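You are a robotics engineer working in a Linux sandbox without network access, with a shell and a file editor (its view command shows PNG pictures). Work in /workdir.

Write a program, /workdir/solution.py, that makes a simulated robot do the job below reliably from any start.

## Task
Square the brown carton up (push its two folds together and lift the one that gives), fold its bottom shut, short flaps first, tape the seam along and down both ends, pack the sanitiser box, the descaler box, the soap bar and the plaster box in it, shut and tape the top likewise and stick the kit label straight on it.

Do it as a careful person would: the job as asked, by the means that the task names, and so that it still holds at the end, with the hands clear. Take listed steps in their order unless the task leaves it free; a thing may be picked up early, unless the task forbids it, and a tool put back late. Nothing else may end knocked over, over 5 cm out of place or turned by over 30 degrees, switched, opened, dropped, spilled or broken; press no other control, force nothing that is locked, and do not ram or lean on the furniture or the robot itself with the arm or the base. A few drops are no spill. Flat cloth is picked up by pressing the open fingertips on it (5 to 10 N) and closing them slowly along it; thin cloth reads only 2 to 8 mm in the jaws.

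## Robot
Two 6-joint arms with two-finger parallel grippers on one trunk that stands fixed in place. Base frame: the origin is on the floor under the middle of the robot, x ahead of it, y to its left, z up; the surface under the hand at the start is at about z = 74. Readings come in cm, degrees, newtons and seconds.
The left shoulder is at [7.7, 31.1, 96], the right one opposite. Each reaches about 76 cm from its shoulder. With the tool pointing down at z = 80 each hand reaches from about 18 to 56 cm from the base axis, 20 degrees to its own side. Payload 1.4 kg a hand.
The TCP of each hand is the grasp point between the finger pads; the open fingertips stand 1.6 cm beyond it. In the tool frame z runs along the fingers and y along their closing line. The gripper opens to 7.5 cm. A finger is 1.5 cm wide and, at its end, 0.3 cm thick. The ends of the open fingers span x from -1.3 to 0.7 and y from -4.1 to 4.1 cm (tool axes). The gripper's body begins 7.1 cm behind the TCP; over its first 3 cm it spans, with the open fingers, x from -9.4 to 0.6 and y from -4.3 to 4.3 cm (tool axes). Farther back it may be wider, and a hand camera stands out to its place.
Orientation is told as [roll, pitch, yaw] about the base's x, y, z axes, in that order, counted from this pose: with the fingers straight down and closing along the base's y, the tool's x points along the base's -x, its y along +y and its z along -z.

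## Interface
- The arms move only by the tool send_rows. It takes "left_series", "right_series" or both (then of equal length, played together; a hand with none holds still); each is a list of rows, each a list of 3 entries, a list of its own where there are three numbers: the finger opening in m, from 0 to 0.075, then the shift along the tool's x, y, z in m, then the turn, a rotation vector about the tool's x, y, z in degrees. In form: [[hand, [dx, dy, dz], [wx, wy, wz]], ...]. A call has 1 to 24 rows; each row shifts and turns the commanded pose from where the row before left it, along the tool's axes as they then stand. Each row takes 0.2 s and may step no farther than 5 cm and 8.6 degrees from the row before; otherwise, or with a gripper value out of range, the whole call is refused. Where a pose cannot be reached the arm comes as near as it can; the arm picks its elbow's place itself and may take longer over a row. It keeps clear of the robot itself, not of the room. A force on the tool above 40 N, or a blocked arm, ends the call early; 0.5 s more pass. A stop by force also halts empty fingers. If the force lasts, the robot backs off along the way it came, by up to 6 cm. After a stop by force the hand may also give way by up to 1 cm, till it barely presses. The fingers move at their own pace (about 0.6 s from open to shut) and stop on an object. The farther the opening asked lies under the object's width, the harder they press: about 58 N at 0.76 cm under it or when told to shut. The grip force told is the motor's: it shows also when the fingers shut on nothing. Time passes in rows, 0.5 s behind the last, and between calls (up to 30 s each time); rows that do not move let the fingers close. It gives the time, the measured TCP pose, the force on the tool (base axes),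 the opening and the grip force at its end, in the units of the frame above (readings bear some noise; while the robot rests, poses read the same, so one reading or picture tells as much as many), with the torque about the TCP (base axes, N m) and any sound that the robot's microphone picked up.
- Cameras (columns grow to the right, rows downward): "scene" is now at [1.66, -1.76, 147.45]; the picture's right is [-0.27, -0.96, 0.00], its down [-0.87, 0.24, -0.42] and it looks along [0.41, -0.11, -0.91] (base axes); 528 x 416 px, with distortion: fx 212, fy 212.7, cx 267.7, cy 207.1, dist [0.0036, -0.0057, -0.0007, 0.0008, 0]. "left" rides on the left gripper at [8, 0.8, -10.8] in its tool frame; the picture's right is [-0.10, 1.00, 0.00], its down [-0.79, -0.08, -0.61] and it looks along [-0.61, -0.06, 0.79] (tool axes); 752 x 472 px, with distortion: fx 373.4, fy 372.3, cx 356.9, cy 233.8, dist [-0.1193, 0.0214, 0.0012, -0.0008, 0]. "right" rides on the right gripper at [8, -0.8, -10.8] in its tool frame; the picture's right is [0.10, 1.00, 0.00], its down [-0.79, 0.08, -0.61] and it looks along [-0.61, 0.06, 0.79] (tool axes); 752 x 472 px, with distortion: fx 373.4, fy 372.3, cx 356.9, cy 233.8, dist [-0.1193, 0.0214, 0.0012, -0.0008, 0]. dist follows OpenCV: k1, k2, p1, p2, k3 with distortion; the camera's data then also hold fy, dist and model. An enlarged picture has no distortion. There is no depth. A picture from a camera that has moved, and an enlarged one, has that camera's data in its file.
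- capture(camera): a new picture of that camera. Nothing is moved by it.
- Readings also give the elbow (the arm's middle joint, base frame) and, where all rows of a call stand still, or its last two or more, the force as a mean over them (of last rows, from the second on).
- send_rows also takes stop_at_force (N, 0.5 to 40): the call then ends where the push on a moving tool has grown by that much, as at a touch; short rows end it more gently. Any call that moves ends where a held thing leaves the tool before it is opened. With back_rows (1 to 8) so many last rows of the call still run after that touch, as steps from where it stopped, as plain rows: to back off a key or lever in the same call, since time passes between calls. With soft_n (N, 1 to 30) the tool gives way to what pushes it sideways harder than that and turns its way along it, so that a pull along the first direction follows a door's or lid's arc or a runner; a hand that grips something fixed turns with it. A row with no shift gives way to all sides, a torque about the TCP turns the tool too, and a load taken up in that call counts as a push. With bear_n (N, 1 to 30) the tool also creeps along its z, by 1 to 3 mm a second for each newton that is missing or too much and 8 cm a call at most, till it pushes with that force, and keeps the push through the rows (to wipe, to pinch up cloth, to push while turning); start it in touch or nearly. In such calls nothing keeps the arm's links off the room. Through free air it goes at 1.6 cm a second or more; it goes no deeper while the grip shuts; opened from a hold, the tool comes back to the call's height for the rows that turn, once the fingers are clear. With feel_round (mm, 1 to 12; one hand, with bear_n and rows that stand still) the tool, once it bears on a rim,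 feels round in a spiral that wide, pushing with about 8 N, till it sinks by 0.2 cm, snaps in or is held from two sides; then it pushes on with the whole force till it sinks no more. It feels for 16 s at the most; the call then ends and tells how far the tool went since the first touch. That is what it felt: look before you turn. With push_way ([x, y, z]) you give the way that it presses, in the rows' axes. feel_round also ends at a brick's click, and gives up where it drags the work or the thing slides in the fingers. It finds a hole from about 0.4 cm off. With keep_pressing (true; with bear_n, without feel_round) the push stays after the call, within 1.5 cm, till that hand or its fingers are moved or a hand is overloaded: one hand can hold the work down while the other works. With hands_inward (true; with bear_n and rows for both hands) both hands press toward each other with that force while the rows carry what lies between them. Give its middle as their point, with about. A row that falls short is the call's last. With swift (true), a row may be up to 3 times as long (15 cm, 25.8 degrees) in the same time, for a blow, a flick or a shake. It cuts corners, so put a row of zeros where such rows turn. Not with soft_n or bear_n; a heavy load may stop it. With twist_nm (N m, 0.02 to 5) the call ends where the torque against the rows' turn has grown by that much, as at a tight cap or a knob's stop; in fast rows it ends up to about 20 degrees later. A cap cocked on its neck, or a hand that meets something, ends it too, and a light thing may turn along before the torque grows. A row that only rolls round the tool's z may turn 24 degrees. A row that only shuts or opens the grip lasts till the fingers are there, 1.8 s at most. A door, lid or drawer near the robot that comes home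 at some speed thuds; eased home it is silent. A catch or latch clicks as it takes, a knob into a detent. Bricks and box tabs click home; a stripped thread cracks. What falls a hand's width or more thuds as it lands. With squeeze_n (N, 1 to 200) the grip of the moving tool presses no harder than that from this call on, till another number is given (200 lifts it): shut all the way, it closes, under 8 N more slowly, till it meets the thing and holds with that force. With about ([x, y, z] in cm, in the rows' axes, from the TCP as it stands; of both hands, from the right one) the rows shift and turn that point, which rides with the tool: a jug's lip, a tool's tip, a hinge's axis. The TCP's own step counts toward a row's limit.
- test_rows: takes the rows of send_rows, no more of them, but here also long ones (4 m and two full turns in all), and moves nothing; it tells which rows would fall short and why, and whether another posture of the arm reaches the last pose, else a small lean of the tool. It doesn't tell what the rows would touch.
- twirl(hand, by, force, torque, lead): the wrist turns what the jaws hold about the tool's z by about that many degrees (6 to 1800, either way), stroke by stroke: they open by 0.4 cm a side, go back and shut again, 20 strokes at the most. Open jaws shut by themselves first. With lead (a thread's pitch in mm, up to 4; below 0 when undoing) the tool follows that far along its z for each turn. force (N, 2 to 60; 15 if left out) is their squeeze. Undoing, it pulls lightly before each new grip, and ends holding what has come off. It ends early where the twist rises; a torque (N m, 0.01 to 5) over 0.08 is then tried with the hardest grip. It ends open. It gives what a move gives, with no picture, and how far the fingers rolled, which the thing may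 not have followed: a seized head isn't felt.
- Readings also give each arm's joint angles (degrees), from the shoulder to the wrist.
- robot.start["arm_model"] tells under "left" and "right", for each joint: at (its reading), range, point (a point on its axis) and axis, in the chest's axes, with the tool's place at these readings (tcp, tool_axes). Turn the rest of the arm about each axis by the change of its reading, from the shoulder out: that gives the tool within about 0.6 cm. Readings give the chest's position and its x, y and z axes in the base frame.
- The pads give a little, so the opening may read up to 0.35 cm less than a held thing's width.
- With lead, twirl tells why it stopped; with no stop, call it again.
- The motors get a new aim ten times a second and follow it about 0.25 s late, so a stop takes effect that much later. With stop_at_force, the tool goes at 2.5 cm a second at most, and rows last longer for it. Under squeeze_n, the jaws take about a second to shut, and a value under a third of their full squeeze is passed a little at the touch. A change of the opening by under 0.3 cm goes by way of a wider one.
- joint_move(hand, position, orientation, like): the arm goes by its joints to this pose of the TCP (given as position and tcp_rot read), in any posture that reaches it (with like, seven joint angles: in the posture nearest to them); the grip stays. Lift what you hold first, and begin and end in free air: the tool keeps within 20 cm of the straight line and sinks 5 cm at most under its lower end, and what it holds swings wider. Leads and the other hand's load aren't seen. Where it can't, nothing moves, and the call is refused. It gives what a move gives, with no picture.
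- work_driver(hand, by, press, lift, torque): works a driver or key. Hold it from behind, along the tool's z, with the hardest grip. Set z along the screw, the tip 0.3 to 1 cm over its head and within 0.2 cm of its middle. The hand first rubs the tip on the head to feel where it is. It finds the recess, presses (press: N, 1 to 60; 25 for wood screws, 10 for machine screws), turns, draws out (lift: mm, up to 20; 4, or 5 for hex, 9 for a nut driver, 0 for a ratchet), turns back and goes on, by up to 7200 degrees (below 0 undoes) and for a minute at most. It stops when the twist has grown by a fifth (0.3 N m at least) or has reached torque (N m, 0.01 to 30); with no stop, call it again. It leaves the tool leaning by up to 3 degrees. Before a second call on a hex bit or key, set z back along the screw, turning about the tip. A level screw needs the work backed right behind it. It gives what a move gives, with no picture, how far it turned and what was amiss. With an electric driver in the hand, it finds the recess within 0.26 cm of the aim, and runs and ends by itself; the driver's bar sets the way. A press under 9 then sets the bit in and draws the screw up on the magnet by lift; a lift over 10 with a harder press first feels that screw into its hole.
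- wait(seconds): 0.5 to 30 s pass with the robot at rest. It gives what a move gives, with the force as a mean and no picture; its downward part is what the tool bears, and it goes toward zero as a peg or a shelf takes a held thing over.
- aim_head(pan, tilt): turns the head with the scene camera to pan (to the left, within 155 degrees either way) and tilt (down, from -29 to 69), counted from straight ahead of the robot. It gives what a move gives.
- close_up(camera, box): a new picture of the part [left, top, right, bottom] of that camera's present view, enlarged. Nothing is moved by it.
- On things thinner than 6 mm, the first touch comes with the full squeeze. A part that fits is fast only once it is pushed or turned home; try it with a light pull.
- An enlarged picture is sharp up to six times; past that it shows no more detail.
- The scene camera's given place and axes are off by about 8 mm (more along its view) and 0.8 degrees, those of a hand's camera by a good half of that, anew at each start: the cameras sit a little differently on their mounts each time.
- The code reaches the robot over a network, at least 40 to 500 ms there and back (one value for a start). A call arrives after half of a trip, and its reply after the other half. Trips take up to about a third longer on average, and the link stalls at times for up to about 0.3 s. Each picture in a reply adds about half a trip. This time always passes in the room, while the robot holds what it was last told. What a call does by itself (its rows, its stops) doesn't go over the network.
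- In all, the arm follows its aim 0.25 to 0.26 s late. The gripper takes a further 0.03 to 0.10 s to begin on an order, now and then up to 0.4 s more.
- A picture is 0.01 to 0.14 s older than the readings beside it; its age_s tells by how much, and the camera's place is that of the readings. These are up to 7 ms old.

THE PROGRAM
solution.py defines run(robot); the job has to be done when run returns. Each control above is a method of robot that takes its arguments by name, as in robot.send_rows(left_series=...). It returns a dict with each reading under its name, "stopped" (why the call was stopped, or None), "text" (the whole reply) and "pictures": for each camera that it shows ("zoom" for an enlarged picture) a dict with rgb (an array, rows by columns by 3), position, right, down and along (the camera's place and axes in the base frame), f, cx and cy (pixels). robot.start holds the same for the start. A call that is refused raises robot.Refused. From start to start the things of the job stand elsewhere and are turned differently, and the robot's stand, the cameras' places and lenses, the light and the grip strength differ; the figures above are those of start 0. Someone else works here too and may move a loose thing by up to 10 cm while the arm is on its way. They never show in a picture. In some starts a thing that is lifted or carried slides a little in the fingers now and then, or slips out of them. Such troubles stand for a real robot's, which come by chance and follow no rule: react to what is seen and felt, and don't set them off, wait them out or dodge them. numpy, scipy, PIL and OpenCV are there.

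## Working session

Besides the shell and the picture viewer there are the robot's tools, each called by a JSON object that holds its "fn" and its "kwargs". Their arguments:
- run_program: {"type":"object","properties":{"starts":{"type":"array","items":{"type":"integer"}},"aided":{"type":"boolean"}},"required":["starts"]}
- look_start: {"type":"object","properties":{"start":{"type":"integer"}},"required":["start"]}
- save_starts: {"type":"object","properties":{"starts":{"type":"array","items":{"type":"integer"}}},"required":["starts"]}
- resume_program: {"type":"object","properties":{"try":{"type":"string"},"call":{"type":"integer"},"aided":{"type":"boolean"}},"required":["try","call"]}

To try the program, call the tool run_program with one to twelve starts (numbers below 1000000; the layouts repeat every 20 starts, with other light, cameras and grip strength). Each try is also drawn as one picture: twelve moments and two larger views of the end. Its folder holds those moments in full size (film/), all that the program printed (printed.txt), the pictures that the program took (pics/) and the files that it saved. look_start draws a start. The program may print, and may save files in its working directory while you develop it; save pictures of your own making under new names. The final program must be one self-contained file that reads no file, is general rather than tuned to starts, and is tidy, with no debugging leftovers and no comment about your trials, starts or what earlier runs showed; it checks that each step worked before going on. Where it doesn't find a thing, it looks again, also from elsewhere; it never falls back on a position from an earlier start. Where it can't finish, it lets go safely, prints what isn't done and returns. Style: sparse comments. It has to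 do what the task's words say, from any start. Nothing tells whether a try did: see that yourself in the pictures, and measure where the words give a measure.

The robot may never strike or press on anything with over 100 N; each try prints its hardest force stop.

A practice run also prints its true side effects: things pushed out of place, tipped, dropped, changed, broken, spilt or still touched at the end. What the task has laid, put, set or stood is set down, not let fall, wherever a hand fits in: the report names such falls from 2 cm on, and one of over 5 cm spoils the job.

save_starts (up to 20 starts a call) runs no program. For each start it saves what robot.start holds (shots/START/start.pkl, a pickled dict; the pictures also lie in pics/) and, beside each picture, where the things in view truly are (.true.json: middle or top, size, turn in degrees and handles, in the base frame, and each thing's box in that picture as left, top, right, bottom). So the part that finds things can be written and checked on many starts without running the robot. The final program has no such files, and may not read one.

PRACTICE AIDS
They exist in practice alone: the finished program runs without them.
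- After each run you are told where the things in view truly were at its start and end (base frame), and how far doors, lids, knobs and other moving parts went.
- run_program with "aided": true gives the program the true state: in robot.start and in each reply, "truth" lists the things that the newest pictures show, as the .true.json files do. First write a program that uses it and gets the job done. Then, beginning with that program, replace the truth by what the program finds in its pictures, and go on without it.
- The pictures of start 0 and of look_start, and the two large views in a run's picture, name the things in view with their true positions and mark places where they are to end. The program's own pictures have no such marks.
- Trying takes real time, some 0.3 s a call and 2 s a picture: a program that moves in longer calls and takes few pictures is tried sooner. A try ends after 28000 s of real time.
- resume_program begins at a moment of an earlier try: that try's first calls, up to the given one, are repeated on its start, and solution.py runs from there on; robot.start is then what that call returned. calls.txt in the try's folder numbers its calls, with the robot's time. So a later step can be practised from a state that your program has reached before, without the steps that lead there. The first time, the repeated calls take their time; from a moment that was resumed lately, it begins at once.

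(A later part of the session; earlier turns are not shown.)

View /tmp/a.png

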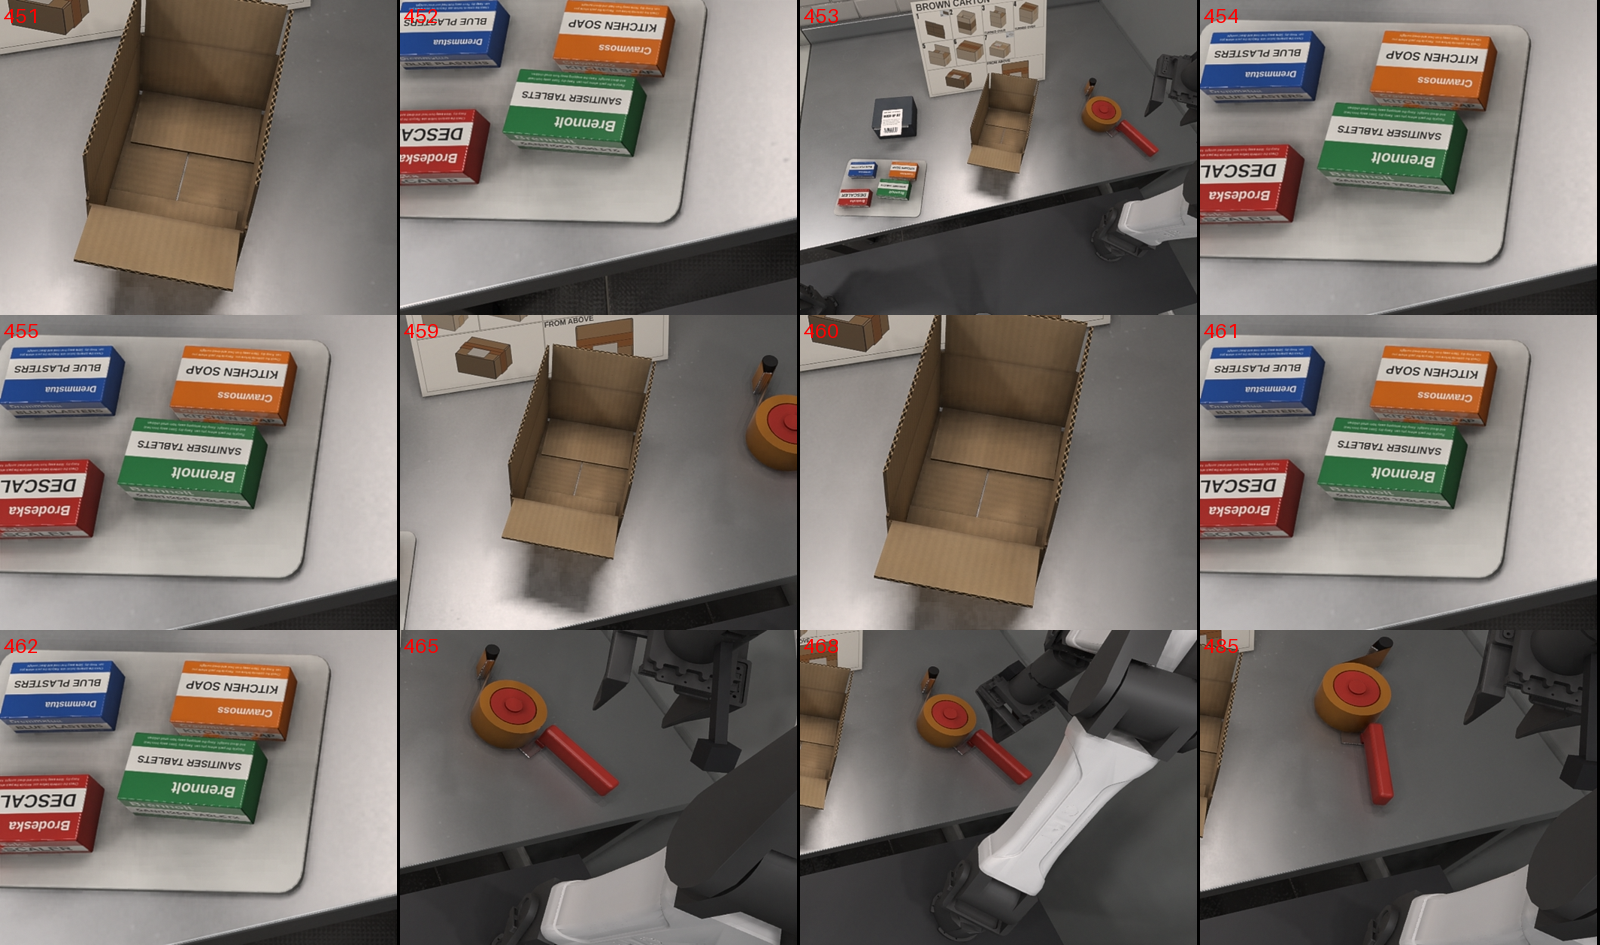

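View /tmp/b.png

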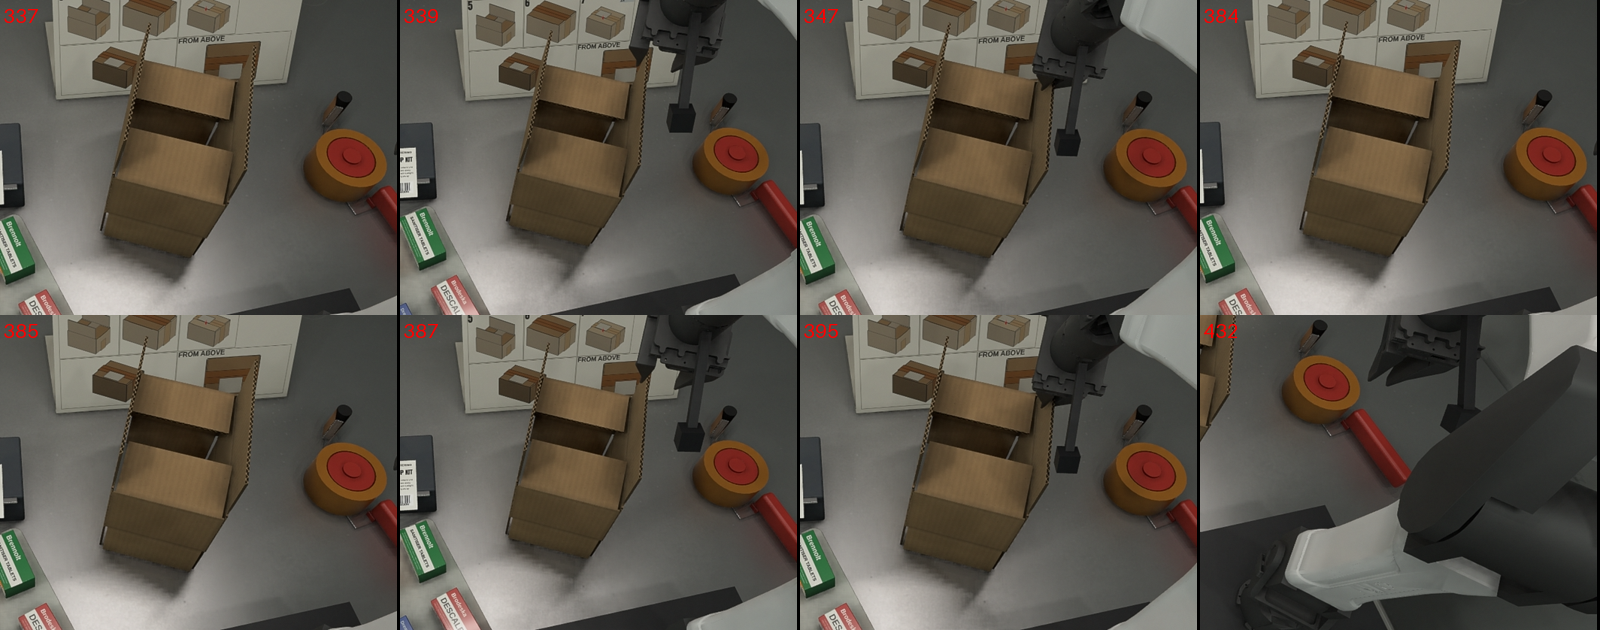

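View /tmp/c.png

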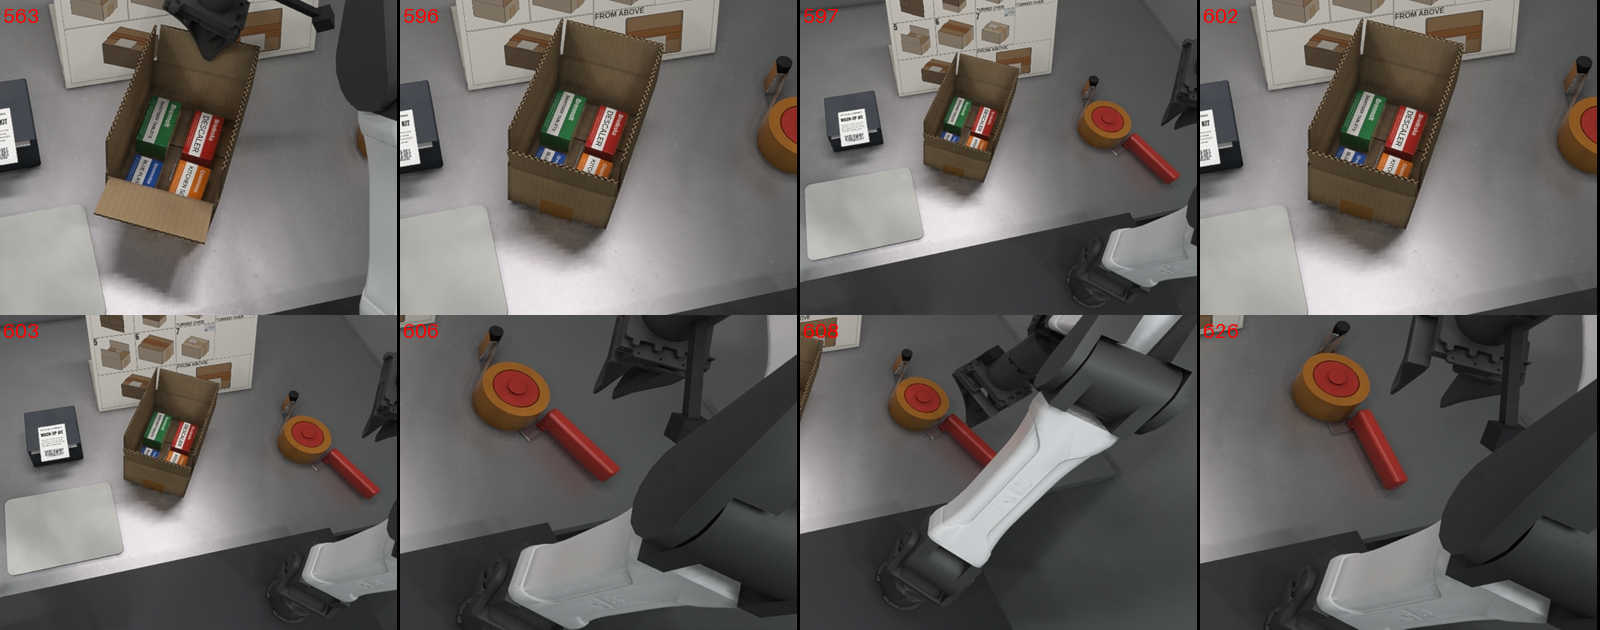

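View /tmp/d.png

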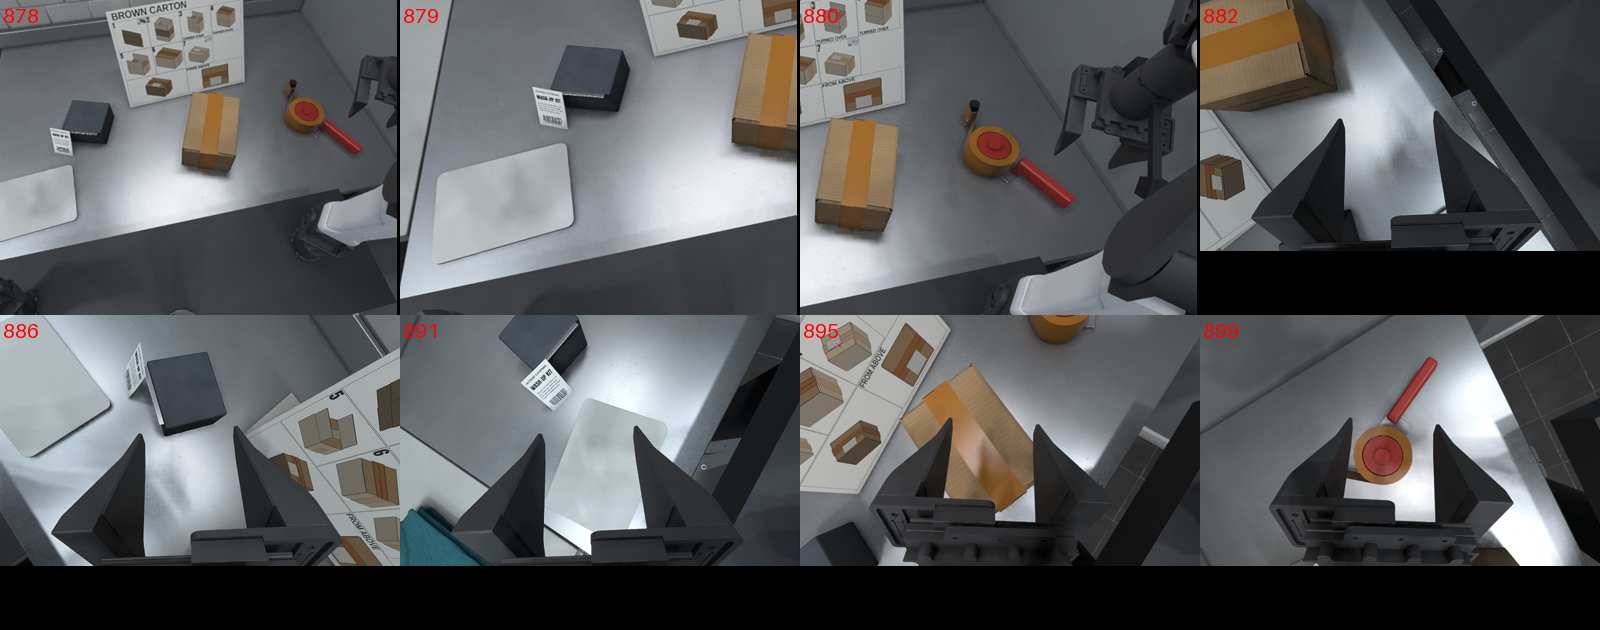

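View /tmp/e.png

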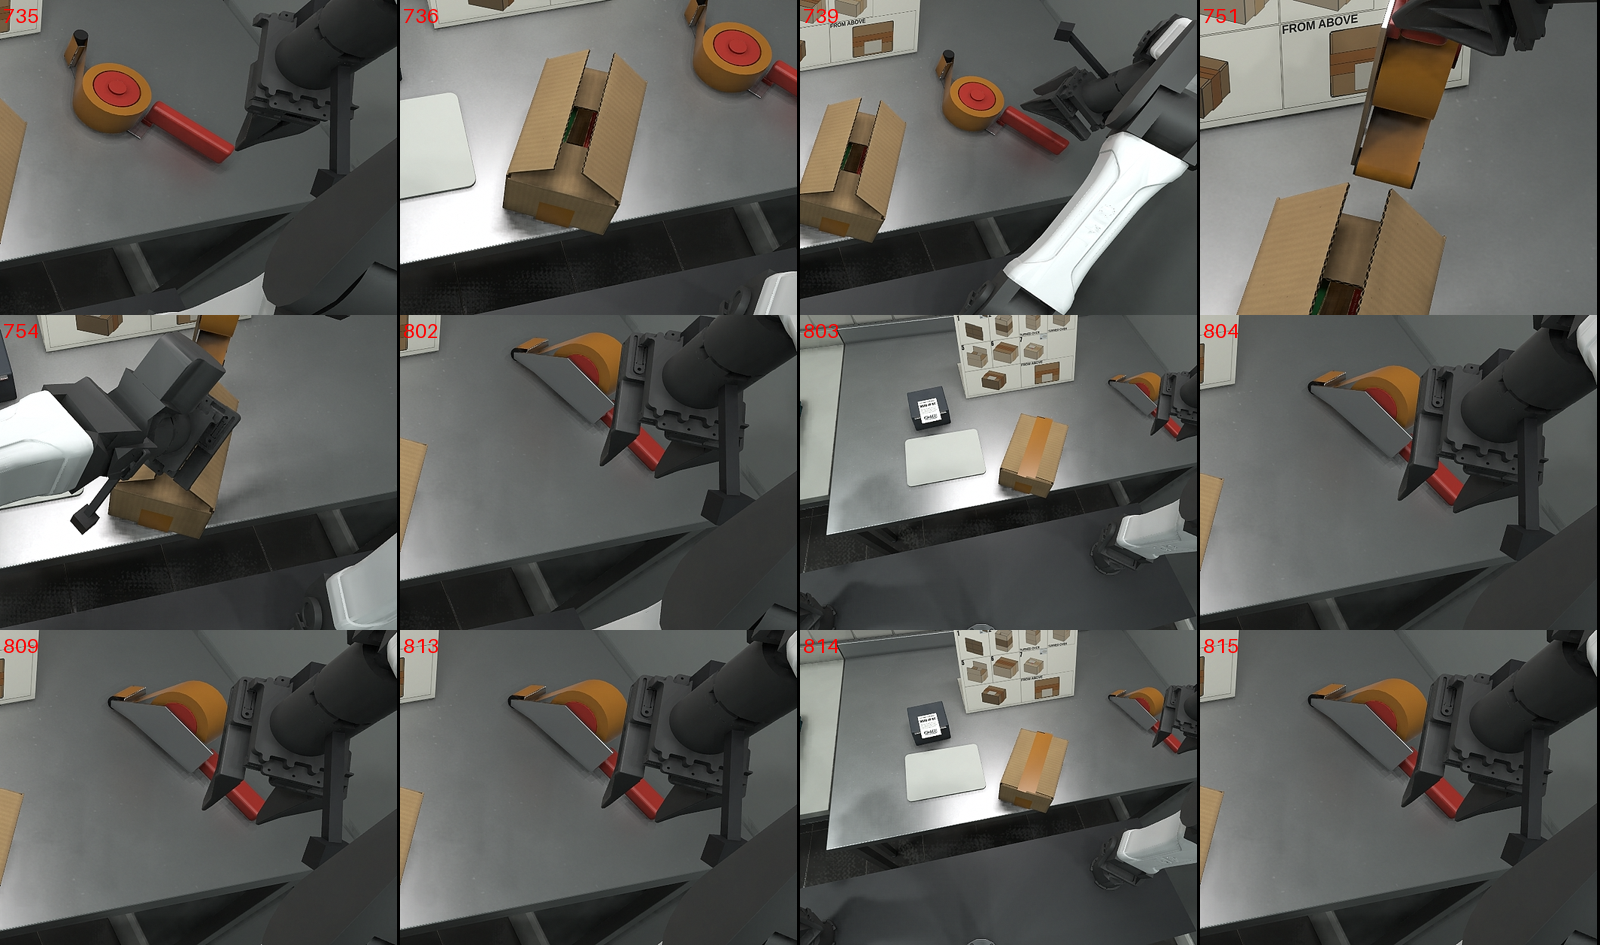

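```bash
cd /workdir; sed -n 1,60p src/h_flaps.py; sed -n '95,$p' src/h_flaps.py
```

```text
# ---------------------------------------------------------------- flaps

class Flap:
    """A flap at the carton's upper end, about one point of its hinge."""

    def __init__(self, carton, side, shift=0.0):
        across, sign = Rz(carton.corner) @ carton.u, 1 if side in (PORT, FAR) else -1
        self.along, offset, drop = (carton.u, SHORT * across, 0) if side % 2 else (across, LONG * carton.u, 0.35)
        self.inward = sign * Rz(-90 if side % 2 else 90) @ self.along
        self.hinge = carton(0, 0, carton.rim - drop) + shift * self.along + sign * offset

    def out(self, angle):
        return self.inward * sin(angle) + Z * cos(angle)

    def normal(self, angle):
        return self.out(angle + 90)

    def point(self, angle, r, gap=0.0):
        return self.hinge + r * self.out(angle) - gap * self.normal(angle)

    def polar(self, fingertip):
        """The flap's angle under a fingertip, and how far from the hinge and along it that lies."""
        inward, up, along = np.array([self.inward, Z, self.along]) @ (fingertip - self.hinge)
        r = np.hypot(inward, up)
        return np.degrees(np.arctan2(inward, up) + np.arcsin(0.5 / max(1, r))), r, along

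    def pinch(self, slant, angle, back=0.0, force=ZERO, grip=None, facing=1):
        R = frame(self.along * sin(slant) - self.out(angle) * cos(slant), -facing * self.along)
        p = self.point(angle, 4.6 + back / 3) - back * R[:, 2]
        return Way(p, R, force, np.cross(self.hinge - p, force), grip)

    def approach(self, axes, angle):
        return [tip(self.point(angle, r, 3), axes(angle), grip=0) for r in (9, 5.3)]

    def stroke(self, axes, start, end):
        return self.approach(axes, start) + [tip(self.point(a, 5.3), axes(a)) for a in np.linspace(start, end, 5)]

    def retreat(self, axes):
        path = (90, 5.3, 0.5), (75, 5.3, 1.5), (45, 5.3, 3.5), (20, 8, 3)
        return [tip(self.point(*at), axes(at[0])) for at in path]


def leaning(along, azimuth, first, last=None):
    """Tool axes for each angle of a flap, with the lean going from a first to a last one."""
    return lambda angle: lean(Rz(azimuth) @ along, np.interp(angle, (10, 70), (first, last or first)), -along)


def steady(R):
    return lambda angle: R


def closing(angle):
    """How far from its hinge a flap is pressed."""
    return np.interp(angle, (90, 130), (5.3, 4.3))


class Folder(Squarer):
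    """Folds the flaps of the standing carton, and moves it or turns it over."""
        self.grip_card(*HANDS)
        both(*stations, step=1, hold=1)
        for effort in 6.5, 8, 9.5:
            lags = [hand.goal.p - hand.p for hand in (self.left, self.right)]
            if (lags[0] - lags[1]) @ Rz(end) @ self.spot.v < 1.2:
                break
            both((self.spot, end, effort), step=1, hold=1)
        self.call('wait', seconds=5)
        both((self.spot, (end + 90) / 2, 1), last, step=1, hold=1)
        both((*last, 0, 0, 5), hold=3)
        both((*last, 0, 7), step=2)
        self.keep(carton.changed(self.spot, 90))
        self.park()
        if self.see_carton(**seeing).corner < 83:
            raise Trouble('the carton has not come square')

    def see_standing(self, **options):
        """Sees the carton, and first brings it back if it has left its spot."""
        self.park()
        for _ in range(3):
            carton = self.see_carton(**options)
            if norm(carton.o - self.spot.o) < 3.5 and abs(wrap(carton.yaw - self.spot.yaw)) < 9:
                return carton
            upright = [side for side in (PORT, FAR, STARBOARD) if abs(carton.flaps[side]) < 35]
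            if upright:
                self.drag(upright)
            else:
                self.carry()
        raise Trouble('the carton does not stay on its spot')

    def drag(self, sides):
        """Slides the carton onto its spot by one of these flaps."""
        carton = self.carton

        def ways(side, slant, facing):
            flaps = [Flap(carton.changed(carton.toward(self.spot, t)), side) for t in (0, 0, 0.25, 0.5, 0.75, 1, 1)]
            return [flap.pinch(slant, carton.flaps[side], back, grip=grip, facing=facing)
                    for flap, back, grip in zip(flaps, (7, 0, 0, 0, 0, 0, 7), (4, 4, 0, 0, 0, 0, 4))]
        name, *grasp = max(itertools.product(HANDS, sides, (0, 20, -20, 40, -40, 55), (1, -1)),
                           key=lambda option: self.ease(option[0], ways(*option[1:]), ('carton', 'arm')))
        before, first, *carried, after = ways(*grasp)
        self.travel(name, before)
        self.confirm_carton()
        self.go(name, first, step=2)
        self.settle(name)
        self.grip_card(name)
        self.go(name, [raised(way, 0.4) for way in carried], step=1.2, hold=2)
        self.set_grip(name, 4)
        self.go(name, after, step=2)
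        self.keep(carton.changed(self.spot))
        self.park(name)

    def carry(self, turn=0):
        """Takes the carton between two fingertips, near its top end, and sets it on its spot. Lifted, it turns
        upright, in part with their spin and in part by its own weight."""
        carton, spot = self.carton, self.spot
        centre = carton.middle + 3.1 * carton.axes[:, 2] * (-1 if carton.stance == INVERTED else 1)
        start, height = Place(centre, carton.yaw), centre[2] - TABLE
        high, low = (17, 8) if turn else (height + 0.4, height)
        path = [(start, high, t) for t in np.linspace(0, 1, 1 + (abs(turn) + 46) // 47)]
        path += [(start.toward(spot, t), high, 1) for t in (0.5, 1)]
        first, last = (start, height, 0), (spot, low, 1)
        steer = {name: ZERO for name in HANDS}

        def way(name, posture, place, z, t, force=5.0, gap=0.0):
            (ahead, down), middle = posture
            arm, roll = self.hands[name].arm, middle + turn * (t - 0.5)
            point, inward = place(0, -arm.side * (7.35 + gap), z), arm.side * place.v
            R = frame(inward + ahead * place.u - down * Z, -X)
            for _ in range(4):
                R = R @ Rz(arm.side * (roll - arm.solve(point - 1.4 * R[:, 2], R)[0][5]))
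            return tip(point, R, force * inward + (force > 0) * steer[name], 0)

        def cost(posture):
            return 12 * max(0.1 * norm(posture[0]), norm(posture[0]) - 0.68) + 0.005 * abs(posture[1])
        options = [(slant, middle) for slant in self.SLANTS for middle in (0, -20, 20, -38, 38, -65, 65, -88, 88)
                   if abs(middle) + abs(turn) / 2 < 110]
        postures = {name: prefer(options, cost, lambda posture: self.ease(name, [
            way(name, posture, *station, 0, gap) for station in (first, *path, last)
            for gap in (0, 3)[:1 + (station in (first, last))]], ('carton', 'arm'))) for name in HANDS}

        def both(*stations, **options):
            self.move(**{name: [way(name, postures[name], *station) for station in stations] for name in HANDS}, **options)

        def level():
            """Two soft arms that press on each other slide apart unless each is pushed back in line."""
            for name, hand in self.hands.items():
                lag = hand.goal.p - hand.p
                steer[name] = np.clip(0.7 * steer[name] + 0.9 * (lag - (lag @ carton.v) * carton.v), -3.5, 3.5)
        for name in HANDS:
            self.travel(name, way(name, postures[name], start, height + 4, 0, 0, 5))
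        self.confirm_carton()
        both((*first, 0, 2.5), step=2)
        self.settle(*HANDS)
        both((*first, 0), step=1)
        both(first, step=0.7, hold=2)
        self.rescue = lambda: self.move(step=1, **{
            name: Way(vec(*hand.p[:2], min(hand.p[2], TABLE + 10.5)), force=hand.goal.force)
            for name, hand in self.hands.items()})
        for station in ((start, (height + high) / 2, 0), path[0], *path, (spot, (high + low) / 2, 1), last):
            both(station, step=2 if turn and station[1] == high else 1)
            level()
        self.rescue = None
        both((*last, 0), step=1)
        both((*last, 0, 2.5), (spot, low + 5, 1, 0, 5.5), step=1.5)
        self.keep(Carton(UPRIGHT, (*spot.o[:2], spot.yaw, 90, 0, 0, 0, 0)) if turn else carton.changed(spot))
        self.park()

    def turn_over(self):
        turns = {INVERTED: 140, FACING: 40, AVERTED: -40, UPRIGHT: 0}
        self.park()
        for _ in range(3):
            guesses = [Carton(stance, (*self.carton.values[:3], 90, *[90 * (stance == INVERTED)] * 4)) for stance in turns]
            stance = self.see_carton(*guesses, by_tape=True).stance
            if stance == UPRIGHT:
                return
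            self.carry(turns[stance])
        raise Trouble('the carton has not turned over')

    @contextlib.contextmanager
    def holding(self, name, side, shift=-1, bent=0):
        """Holds the carton by one flap, and gives the way that does so against a force."""
        angle, down = self.carton.flaps[side], -Z * (5 if self.carton.stance == INVERTED else 7)
        pinch = Flap(self.carton, side, shift).pinch
        slants = {PORT: (60, 50, 40), FAR: (20, 30, 40, 50), STARBOARD: (0, -15, 15, 30)}[side]
        slant = self.choose(name, slants, lambda slant: [pinch(slant, angle, 7), pinch(slant, bent)], ('carton', 'arm'))
        self.travel(name, pinch(slant, angle, 7, grip=4))
        self.confirm_carton()
        self.go(name, pinch(slant, angle), step=2)
        self.settle(name)
        self.grip_card(name)
        self.go(name, pinch(slant, bent, force=down), step=1)
        self.refit(self.carton.changed(flaps={side: bent}))
        yield lambda force: pinch(slant, bent, force=force + down)
        self.park(OTHER[name])
        self.go(name, pinch(slant, bent))
        self.set_grip(name, 4)
        self.go(name, pinch(slant, bent, 7), step=2)
        self.park(name)

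    def press(self, name, flap, axes, angle, end, force, brace, radius):
        """Bends a flap stage by stage, harder where it lags, while the other hand takes up the push."""
        aside = outward = 0.0
        for _ in range(16):
            goal, way = min(angle + 19, end), min(90, angle + 8)
            point = flap.point(goal, radius(goal) + outward, 0.5) + aside * flap.along
            self.move(step=0.6, **{name: tip(point, axes(goal), force * flap.normal(way)),
                                   OTHER[name]: brace(force * cos(way))})
            now, r, along = flap.polar(self.hands[name].fingertip)
            if r < 2.5:
                raise Trouble('the finger has slid down a flap')
            # In the full carton the goods stop a short flap, and the finger would slide off its end.
            if now > end - 5 or now > 124 and (r > 6.7 or now < angle + 1 and (now > 138 or force > 9)):
                return
            aside = np.clip(0.7 * aside - 0.6 * along, -2, 2)
            outward = np.clip(0.7 * outward + 0.8 * (radius(now) - r), 0, 1.5) * (now < 85)
            if now < min(angle + 7, end):
                force = min(force + 1.2, 12)
            angle = max(now, angle)
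        if angle < end - 20:
            raise Trouble('a flap does not give')

    def fold(self, name, flap, options, start, end, hold, seconds=5):
        axes = prefer(options, lambda axes: 1.5 * options.index(axes),
                      lambda axes: self.ease(name, flap.stroke(axes, start, end), ('carton', 'arm')))
        above, behind = flap.approach(axes, start)
        self.travel(name, above)
        self.go(name, behind, step=2)
        self.settle(name)
        self.go(name, tip(flap.point(start, 5.3, 0.5), axes(start)), step=1)
        self.press(name, flap, axes, start if start < -25 else max(0, start), end, 4.5,
                   lambda push: hold(-push * flap.inward), closing)
        self.call('wait', seconds=seconds)
        self.go(name, flap.retreat(axes), step=1.5)

    def splay(self):
        """Bends the near flap outward, to make room for the hand in the carton."""
        loose = [NEAR, FAR]
        carton = self.see_standing(flaps=loose)
        if carton.flaps[NEAR] < -55:
            return
        with self.holding(RIGHT, FAR) as hold:
            flap = Flap(self.carton, NEAR, 1)
            flap.inward = -flap.inward
            options = [leaning(-carton.v, azimuth, first, last) for last in (20, 28, 35)
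                       for azimuth, first in ((10, 30), (20, 38), (30, 45))]
            self.fold(LEFT, flap, options, -carton.flaps[NEAR], 110, lambda force: hold(force / 2 - 2 * Z))
            self.keep(self.carton.changed(flaps={NEAR: -72}))
        if self.see_carton(flaps=loose).flaps[NEAR] > -55:
            raise Trouble('the near flap has not bent outward')

    def raise_flap(self, flap, start, hold):
        """Brings a splayed flap back up, with the side of the fingers against its edge."""
        def sloping(azimuth, first):
            return lambda angle: thin(Rz(azimuth) @ flap.inward, np.interp(angle, (-60, -15), (first, 36)))

        def edge(axes, angle, gap=0.6, force=0.0, depth=2.2):
            R = axes(angle)
            return tip(flap.point(angle, FLAP) + depth * R[:, 2] - gap * flap.inward, R, force * flap.inward, 0)
        axes = self.choose(LEFT, [sloping(azimuth, first) for first in (32, 26, 21) for azimuth in (-12, -25)],
                           lambda axes: [edge(axes, start, 3, 0, -3), edge(axes, start, 2.8)] + flap.stroke(axes, -15, 55),
                           ('carton', 'arm'))
        self.travel(LEFT, edge(axes, start, 3, 0, -3))
        self.move(left=edge(axes, start, 2.8), step=2)
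        self.settle(LEFT)
        self.move(left=[edge(axes, start + t * (-22 - start), 0.6, 2 * t, 2.4 + 0.4 * t) for t in np.linspace(0, 1, 5)],
                  right=hold(-2 * flap.inward), step=0.7)
        self.press(LEFT, flap, axes, -22, 55, 3.5, lambda push: hold(-push * flap.inward), lambda angle: 4.7)
        self.move(left=[tip(flap.point(*at), axes(0)) for at in ((45, 5.3, 1), (20, 5.5, 2), (10, 8.5, 3))], step=1.5)
        self.park(LEFT)
        self.refit(self.carton.changed(flaps={NEAR: 10}), [NEAR])

    def shut_near_flap(self):
        """Bends it far down into the carton, so that it springs back to level; from then on it keeps the walls square."""
        loose = [NEAR, PORT, FAR]
        carton = self.see_standing(flaps=loose)
        with self.holding(RIGHT, *((FAR, -1) if carton.flaps[FAR] < 35 else (STARBOARD, 5))) as hold:
            if carton.flaps[NEAR] < -25:
                self.raise_flap(Flap(self.carton, NEAR, 1), carton.flaps[NEAR], hold)
            # The fingers' slanted side must lean clear of the flap's edge.
            angle = min(self.carton.flaps[NEAR], 20)
            options = [leaning(carton.u, azimuth, max(last, 52 - max(0, angle)), last)
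                       for azimuth, last in ((-15, 32), (-15, 36), (-15, 40), (-25, 45))]
            self.fold(LEFT, Flap(self.carton, NEAR), options, angle - 5, 141, hold)
            self.keep(self.carton.changed(flaps={NEAR: 85}))
        if self.see_carton(flaps=loose).flaps[NEAR] < 65:
            raise Trouble('the near flap stands too high')

    def shut_far_flap(self):
        loose = [PORT, FAR]
        carton = self.see_standing(flaps=loose)
        if carton.flaps[FAR] > 83:
            return
        with self.holding(LEFT, PORT, *((2, -30) if carton.stance == INVERTED else (-3, -17))) as hold:
            options = [leaning(carton.u, azimuth, slant, 24) for slant, azimuth in ((30, 0), (38, 8), (45, 12), (52, 15))]
            self.fold(RIGHT, Flap(self.carton, FAR), options, carton.flaps[FAR] - 10, 150, hold, 8)
            self.keep(self.carton.changed(flaps={FAR: 88}))
        if self.see_carton(flaps=loose).flaps[FAR] < 77:
            raise Trouble('the far flap stands too high')

    def bend_long_flap(self, name):
        """Bends the long flap on this hand's side down, with the other hand against the opposite wall."""
        other, loose = OTHER[name], [PORT, STARBOARD]
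        if name == LEFT and self.attempt > 1 and self.see_standing(flaps=loose).flaps[PORT] < 25:
            self.shut_near_flap()
            self.shut_far_flap()
        carton = self.see_standing(flaps=loose)
        u, v, sides = carton.u, carton.v, {LEFT: PORT, RIGHT: STARBOARD}
        flap, opposite = Flap(carton, sides[name], -2), Flap(carton, sides[other], -2)
        start = carton.flaps[sides[name]] - 10
        if start > 28:
            return
        options = {LEFT: [frame(-k * v + j * u - Z, -u) for k, j in ((0.6, 0.7), (0.7, 1), (0.9, 1.3))],
                   RIGHT: [frame(0.6 * v + 0.25 * u - Z, -X)]}

        def wall(R, force=0.0, gap=0.6, z=-1.2):
            return tip(opposite.point(0, z, gap), R, force * opposite.inward, 0)
        axes = self.choose(name, map(steady, options[name]), lambda axes: flap.stroke(axes, start, 90), ('carton', 'arm'))
        R = self.choose(other, options[other], lambda R: [wall(R, 0, 5, 7), wall(R)], ('carton', 'arm'))
        above, behind = flap.approach(axes, start)
        self.travel(name, above)
        self.travel(other, wall(R, 0, 6, 8))
        self.confirm_carton()
        self.move(step=2, **{name: behind, other: wall(R, 0, 4)})
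        self.settle(*HANDS)
        self.move(step=1, **{name: tip(flap.point(start, 5.3, 0.5), axes(0)), other: wall(R)})
        self.press(name, flap, axes, start + 15, 90, 6.5, lambda push: wall(R, push), lambda angle: 5.8)
        self.call('wait', seconds=3)
        self.move(step=1.5, **{name: flap.retreat(axes), other: [wall(R, 0, 4)] * 3 + [wall(R, 0, 6, 7)]})
        self.keep(carton.changed(flaps={sides[name]: 52}))
        self.park()
        if self.see_carton(flaps=loose).flaps[sides[name]] < 38:
            raise Trouble('a long flap has not bent down')
```

```bash
cd /workdir; sed -n '/def choose_spot/,/^    def [a-z_]*(self.*\n/p' src/g_tube.py | head -75; sed -n '/def ease/,/def choose/p' src/c_room.py; grep -n "get past" -B32 -A6 src/c_room.py; sed -n '/def settle/,/^$/p' src/b_motion.py; grep -n "^GOODS" -A3 src/*.py; sed -n 112,146p src/e_things.py; sed -n 1,75p src/k_label.py; sed -n 725,757p runs/120_start112/calls.txt | tr '\n' ';'; sed -n 790,822p runs/120_start111/calls.txt | tr '\n' ';'
```

```text
    def choose_spot(self):
        """Where the carton will stand: in good reach of both hands, with room round it."""
        def worth(spot):
            skip = ('carton', 'gun', 'stand')
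            free = min(self.room(spot.outline((-12, 12), (-9, 9)), skip) - 1,
                       self.gap(spot.outline((-14, 4), (-9, 15), 5), skip),
                       self.gap(spot.outline((0, 20), (-4, 4), 8), skip),
                       self.inside(spot(-7.5, 0)))
            return 3 * min(free, 1.5) - 0.3 * norm(spot.o - vec(43, -18, TABLE))
        spots = [Place((x, y), np.interp(y, (-26, -17), (-31, -24))) for x in range(38, 49) for y in range(-27, -14)]
        self.spot = max(spots, key=worth)

    def stand(self):
        """Takes the tube by its bent flap and stands it, bottom end up, on the spot."""
        self.park()
        standing = self.carton.changed(self.spot, stance=INVERTED)
        guesses = [self.carton, standing if self.carton.stance == LYING else self.carton.changed(stance=LYING)]
        tube = self.see_carton(*guesses, flaps=[PORT])
        if tube.stance == INVERTED:
            return
        out = Z * cos(tube.flaps[PORT]) - Y * sin(tube.flaps[PORT])
        standing = tube.changed(self.spot, stance=INVERTED)
        corners = (tube.solids().reshape(-1, 3) - tube.middle) @ tube.axes

        def poses(lift):
            between = []
            for t in np.linspace(0, 1, 9):
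                place = tube.toward(standing, t)
                R = place.R @ Rx(90 - 90 * t)
                between.append((place(0, 0, lift - (corners @ R[2]).min()), R))
            return [(tube.middle, tube.axes)] + between + [(standing.middle, standing.axes)]
        path = max(map(poses, (2, 4, 6, 9)),
                   key=lambda path: min(1.5, self.room([p + corners @ R.T for p, R in path[2:-2]], ('carton',))))

        def ways(slant, shift):
            pinch = shift * X + SHORT * vec(cos(tube.corner), sin(tube.corner), 0) + 5.05 * Z + 4.6 * out
            axes = frame(X * sin(slant) - out * cos(slant), -X)
            held = [Way(p + R @ pinch, R @ axes, grip=0) for p, R in path]
            clear = [Way(p + R @ (pinch + 3.5 * out - 5 * axes[:, 2]), R @ axes, grip=4) for p, R in (path[0], path[-1])]
            return clear[:1] + held + clear[1:]
        name, *grasp = max(itertools.product(HANDS, (60, 50, 40, 30, 20, 0), (-3, -6.5)),
                           key=lambda option: self.ease(option[0], ways(*option[1:]), ('carton', 'arm')))
        before, first, *carried, last, after = ways(*grasp)
        self.travel(name, before)
        self.confirm_carton()
        self.go(name, first._replace(grip=4), step=1.5, hold=2)
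        self.settle(name)
        self.grip_card(name)
        self.go(name, carried, step=2, hold=2)
        self.settle(name)
        self.go(name, raised(last, -0.4), step=0.7, hold=2)
        self.set_grip(name, 4)
        self.go(name, after, step=1.5)
        self.keep(standing)
        self.park()
        if self.see_carton(standing, tube, flaps=[PORT]).stance != INVERTED:
            raise Trouble('the tube does not stand')
    def ease(self, name, ways, skip=(), beside=None):
        """How freely a hand can take these ways: its joints' room in degrees, or five for each cm of gap."""
        hand = self.hands[name]
        qs, rooms = zip(*[hand.arm.solve(way.p, way.R) for way in ways])
        if min(rooms) < -5:
            return min(rooms) - 50
        grip = max(way.grip or 0 for way in ways)
        # The robot keeps the commanded pose clear of its stand, and that lies beyond a hand that presses.
        aims = [self.balls(name, hand.aim(way, q), grip) for way, q in zip(ways, qs) if way.force.any()]
        return min(14, *rooms, 5 * self.clearance(name, qs, grip, skip, beside).min(),
                   *(5 * gaps(balls, self.things['stand']).min() for balls in aims))

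    def choose(self, name, options, ways_of, skip=(), beside=None):
    def settle(self, *names, within=0.2, tries=2):
        """In free air: takes out what friction has left between the hands and their goals."""
        for _ in range(tries):
            off = [hand for hand in map(self.hands.get, names) if norm(hand.p - hand.goal.p) > within]
            if not off:
                break
            for hand in off:
                error, friction = hand.arm.nearest(hand.goal.p, hand.goal.R)[0] - hand.q, hand.arm.friction(hand.q)
                pull = hand.lead + error
                enough = np.sign(error) * np.clip(abs(pull), 0.85 * friction, 2.5)
                hand.lead = np.where(abs(error) > np.where(pull * error > 0, 0.1, 0.25) * friction, enough, hand.lead)
            self.move(hold=1, **{hand.name: hand.goal._replace(grip=None) for hand in off})

src/e_things.py:175:GOODS = {'sanitiser box': (GREEN, vec(8.2, 4.6, 3.6)), 'descaler box': (RED, vec(7.8, 4.4, 3.0)),
src/e_things.py-176-         'soap bar': (ORANGE, vec(7.5, 4.6, 2.6)), 'plaster box': (BLUE, vec(7.0, 4.2, 2.8))}
src/e_things.py-177-CIRCLE = np.array([(cos(a), sin(a), 0) for a in range(0, 360, 15)])
src/e_things.py-178-GUN_HANDLE = cuboid(vec(0.1, 0, 0), np.eye(3), vec(6.2, 1.1, 1.5))
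        z = guess.middle[2]
        return [Carton(guess.stance, self.view.centred(lambda pose: Carton(guess.stance, pose).solids(),
                                                       np.r_[0, 0, yaw, guess.values[3:]], pixels, z))
                for _, pixels in self.view.blobs(self.card, z, 3.5)[:1] for yaw in yaws]

    def fit(self, guess, flaps=(), corners=(), yaws=()):
        """The best fit; flaps names those that may have moved."""
        guesses = [guess.changed(corner=corner) for corner in corners] or [guess]
        guesses += [found for one in guesses for found in self.search(one, yaws)]
        best = max((self.polish(one, [0, 1, 2], 1) for one in sorted(guesses, key=self.score)[-3:]), key=self.score)
        lying = best.stance == LYING
        for _ in range(2):
            for side in flaps:
                best = best.changed(flaps={side: self.flap_angle(best, side)})
            best = self.polish(best, [0, 1, 2] + [3] * int(best.corner > 10) + [4 + side for side in flaps if lying])
        return best

    def flap_angle(self, carton, side):
        """By the flutes in the flap's cut edge, which show unless it lies about level, and else by its outline."""
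        if carton.stance == LYING:
            angles = np.arange(-60, 1, 2.5)
        else:
            flap, angles = Flap(carton, side), np.arange(-100, 45) if side == NEAR else np.arange(-60, 100)
            along = np.outer(np.arange(-5.5, 5.5, 0.09), flap.along)
            lines = np.array([flap.point(angle, FLAP) for angle in angles])[:, None] + along
            light, card = (self.view.sample(image, lines) for image in (self.view.light, self.card))
            ripple = np.median(abs(light[:, 3:] - light[:, :-3]), axis=1) * card.mean(axis=1)
            best, last = angles[ripple.argmax()], carton.flaps[side]
            if ripple.max() > (0.13 if side == NEAR else 0.055):
                return best
            if side == NEAR and (last < -30 or last < 30 and best < -55):
                return angles[(ripple * (abs(angles + 74) < 14)).argmax()]
            angles = np.arange(55, 101, 2.5) if side == NEAR else np.arange(-50, 91, 5)
        return max(angles, key=lambda angle: self.score(carton.changed(flaps={side: angle}))
                   + 10 * (angle > 82 and side != NEAR))


# ---------------------------------------------------------------- the label

class Pinch(namedtuple('Pinch', 'row pitch side skew')):
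    """How the label is held by its free end, and how far beside the seam it is to lie."""

    def way(self, place, a, z, steeper=0.0, grip=None):
        along, pitch = Rz(self.skew) @ place.u, self.pitch + steeper
        return tip(place(a, 0, z), frame(along * cos(pitch) - Z * sin(pitch), self.side * Rz(90) @ along), grip=grip)

    def peeling(self, feeder):
        return [self.way(feeder, a, LABEL_HEIGHT + z) for a, z in ((-3.4, 1), (-4, 2.5), (-5, 4.5), (-7, 7.5))]

    def laying(self, target, top, angle):
        """The way that has the label's far end on the carton, and the label at this angle to it."""
        return self.way(target, 4.5 - 7.7 * cos(angle), top + 7.7 * sin(angle), 8)

    def target(self, carton):
        return Place(carton(0, self.row), carton.yaw)


class Labeller(Packer):
    """The left hand lays the label beside the seam, and the right one presses it on."""

    def __init__(self, robot):
        super().__init__(robot)
        self.pinch = None

    def take_label(self):
        carton = self.see_standing()
        feeder = self.see_label()

        def ease(pinch):
            target = pinch.target(carton)
            taking = [pinch.way(feeder, -9, LABEL_HEIGHT, grip=3), pinch.way(feeder, -3.2, LABEL_HEIGHT),
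                      pinch.peeling(feeder)[-1]]
            laying = [pinch.laying(target, carton.top, angle) for angle in (40, 7)]
            laying.append(pinch.way(target, -9, carton.top + 3, 8))
            return min(self.ease(LEFT, taking, ('feeder', 'arm')), self.ease(LEFT, laying, ('carton', 'arm')))
        options = itertools.product((-3.6, 3.6), (20, 26, 32, 40), (1, -1), (0, -15, 15, -30, 30))
        pinch = prefer(itertools.starmap(Pinch, options),
                       lambda pinch: 0.1 * (pinch.pitch + pinch.row) + 0.2 * abs(pinch.skew), ease)
        self.travel(LEFT, pinch.way(feeder, -9, LABEL_HEIGHT, grip=3), hold=1)
        self.confirm(LEFT, find_label, feeder, vec(12, 12, 5))
        self.settle(LEFT)
        self.move(left=pinch.way(feeder, -3.2, LABEL_HEIGHT), step=1)
        self.settle(LEFT)
        self.set_grip(LEFT, 0, squeeze_n=200)
        self.move(left=pinch.peeling(feeder), step=0.7)
        self.travel(LEFT, raised(pinch.laying(pinch.target(carton), carton.top, 35), 4))
        if find_label(self.look(feeder.o + 3 * Z, vec(12, 12, 5))):
            raise Trouble('the label has not come off its feeder')
        # From here on the label may hide some of the card.
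        self.pinch, self.least_match = pinch, 0.72

    def pressing_axes(self, label, spots, beside=None):
        u, v, top = label.u, label.v, self.carton.top
        options = [frame(k * v + j * u - Z, x) for k in (0.3, 0.6, 1) for j in (0, -0.3, 0.3, 0.6) for x in (-u, u, -v)]
        return prefer(options, lambda R: 3 * R[2, 2], lambda R: self.ease(
            RIGHT, [tip(label(*spot, top + z), R, grip=0) for spot in spots for z in (0, 4)], ('carton',), beside))

    def dab(self, label, spots, R):
        """Presses on these spots of the label in turn, and stays on the last."""
        def finger(spot, z, force=0.0):
            return tip(label(*spot, self.carton.top + z), R, -force * Z, 0)
        self.travel(RIGHT, finger(spots[0], 4))
        self.settle(RIGHT)
        for before, spot in zip(spots[:1] + spots, spots):
            self.move(right=[finger(before, 0), finger(before, 1.5)] * (spot != before)
                      + [finger(spot, 1.5), finger(spot, 0), finger(spot, 0, 5.5)], step=1, hold=2)

    def lift_finger(self):
        self.move(right=[Way(self.right.goal.p), Way(self.right.goal.p + 5 * Z)], step=1.5)
        self.park(RIGHT)
725 1666.8 s send_rows;726 1672.5 s send_rows;727 1678.2 s send_rows;728 1682.8 s send_rows;729 1685.1 s send_rows;730 1686.3 s send_rows;731 1687.7 s send_rows;732 1690.2 s send_rows;733 1692.1 s send_rows;734 1693.8 s send_rows;735 1699.0 s send_rows;736 1700.2 s joint_move;737 1702.2 s send_rows;738 1704.3 s send_rows;739 1709.8 s send_rows;740 1710.1 s close_up;741 1710.8 s close_up;742 1711.6 s close_up;743 1714.0 s send_rows;744 1715.1 s send_rows;745 1716.3 s send_rows;746 1717.4 s send_rows;747 1717.8 s close_up;748 1720.6 s send_rows;749 1721.7 s send_rows;750 1722.7 s send_rows;751 1723.0 s close_up;752 1723.7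 s close_up;753 1724.5 s close_up;754 1726.0 s send_rows;755 1727.0 s send_rows;756 1728.1 s send_rows;757 1729.3 s send_rows;790 1776.2 s send_rows;791 1776.5 s close_up;792 1781.1 s send_rows;793 1786.7 s send_rows;794 1788.5 s send_rows;795 1788.7 s close_up;796 1794.5 s send_rows;797 1796.1 s send_rows;798 1801.4 s send_rows;799 1801.6 s close_up;800 1806.6 s send_rows;801 1812.3 s send_rows;802 1814.8 s send_rows;803 1815.1 s close_up;804 1820.9 s send_rows;805 1822.5 s send_rows;806 1828.0 s send_rows;807 1828.2 s close_up;808 1832.2 s send_rows;809 1833.2 s send_rows;810 1834.3 s send_rows;811 1835.3 s send_rows;812 1835.6 s close_up;813 1836.6 s close_up;814 1837.2 s close_up;815 1837.7 s close_up;816 1838.1 s close_up;817 1843.0 s send_rows;818 1843.3 s close_up;819 1847.9 s send_rows;820 1853.5 s send_rows;821 1855.3 s send_rows;822 1855.5 s close_up;
```

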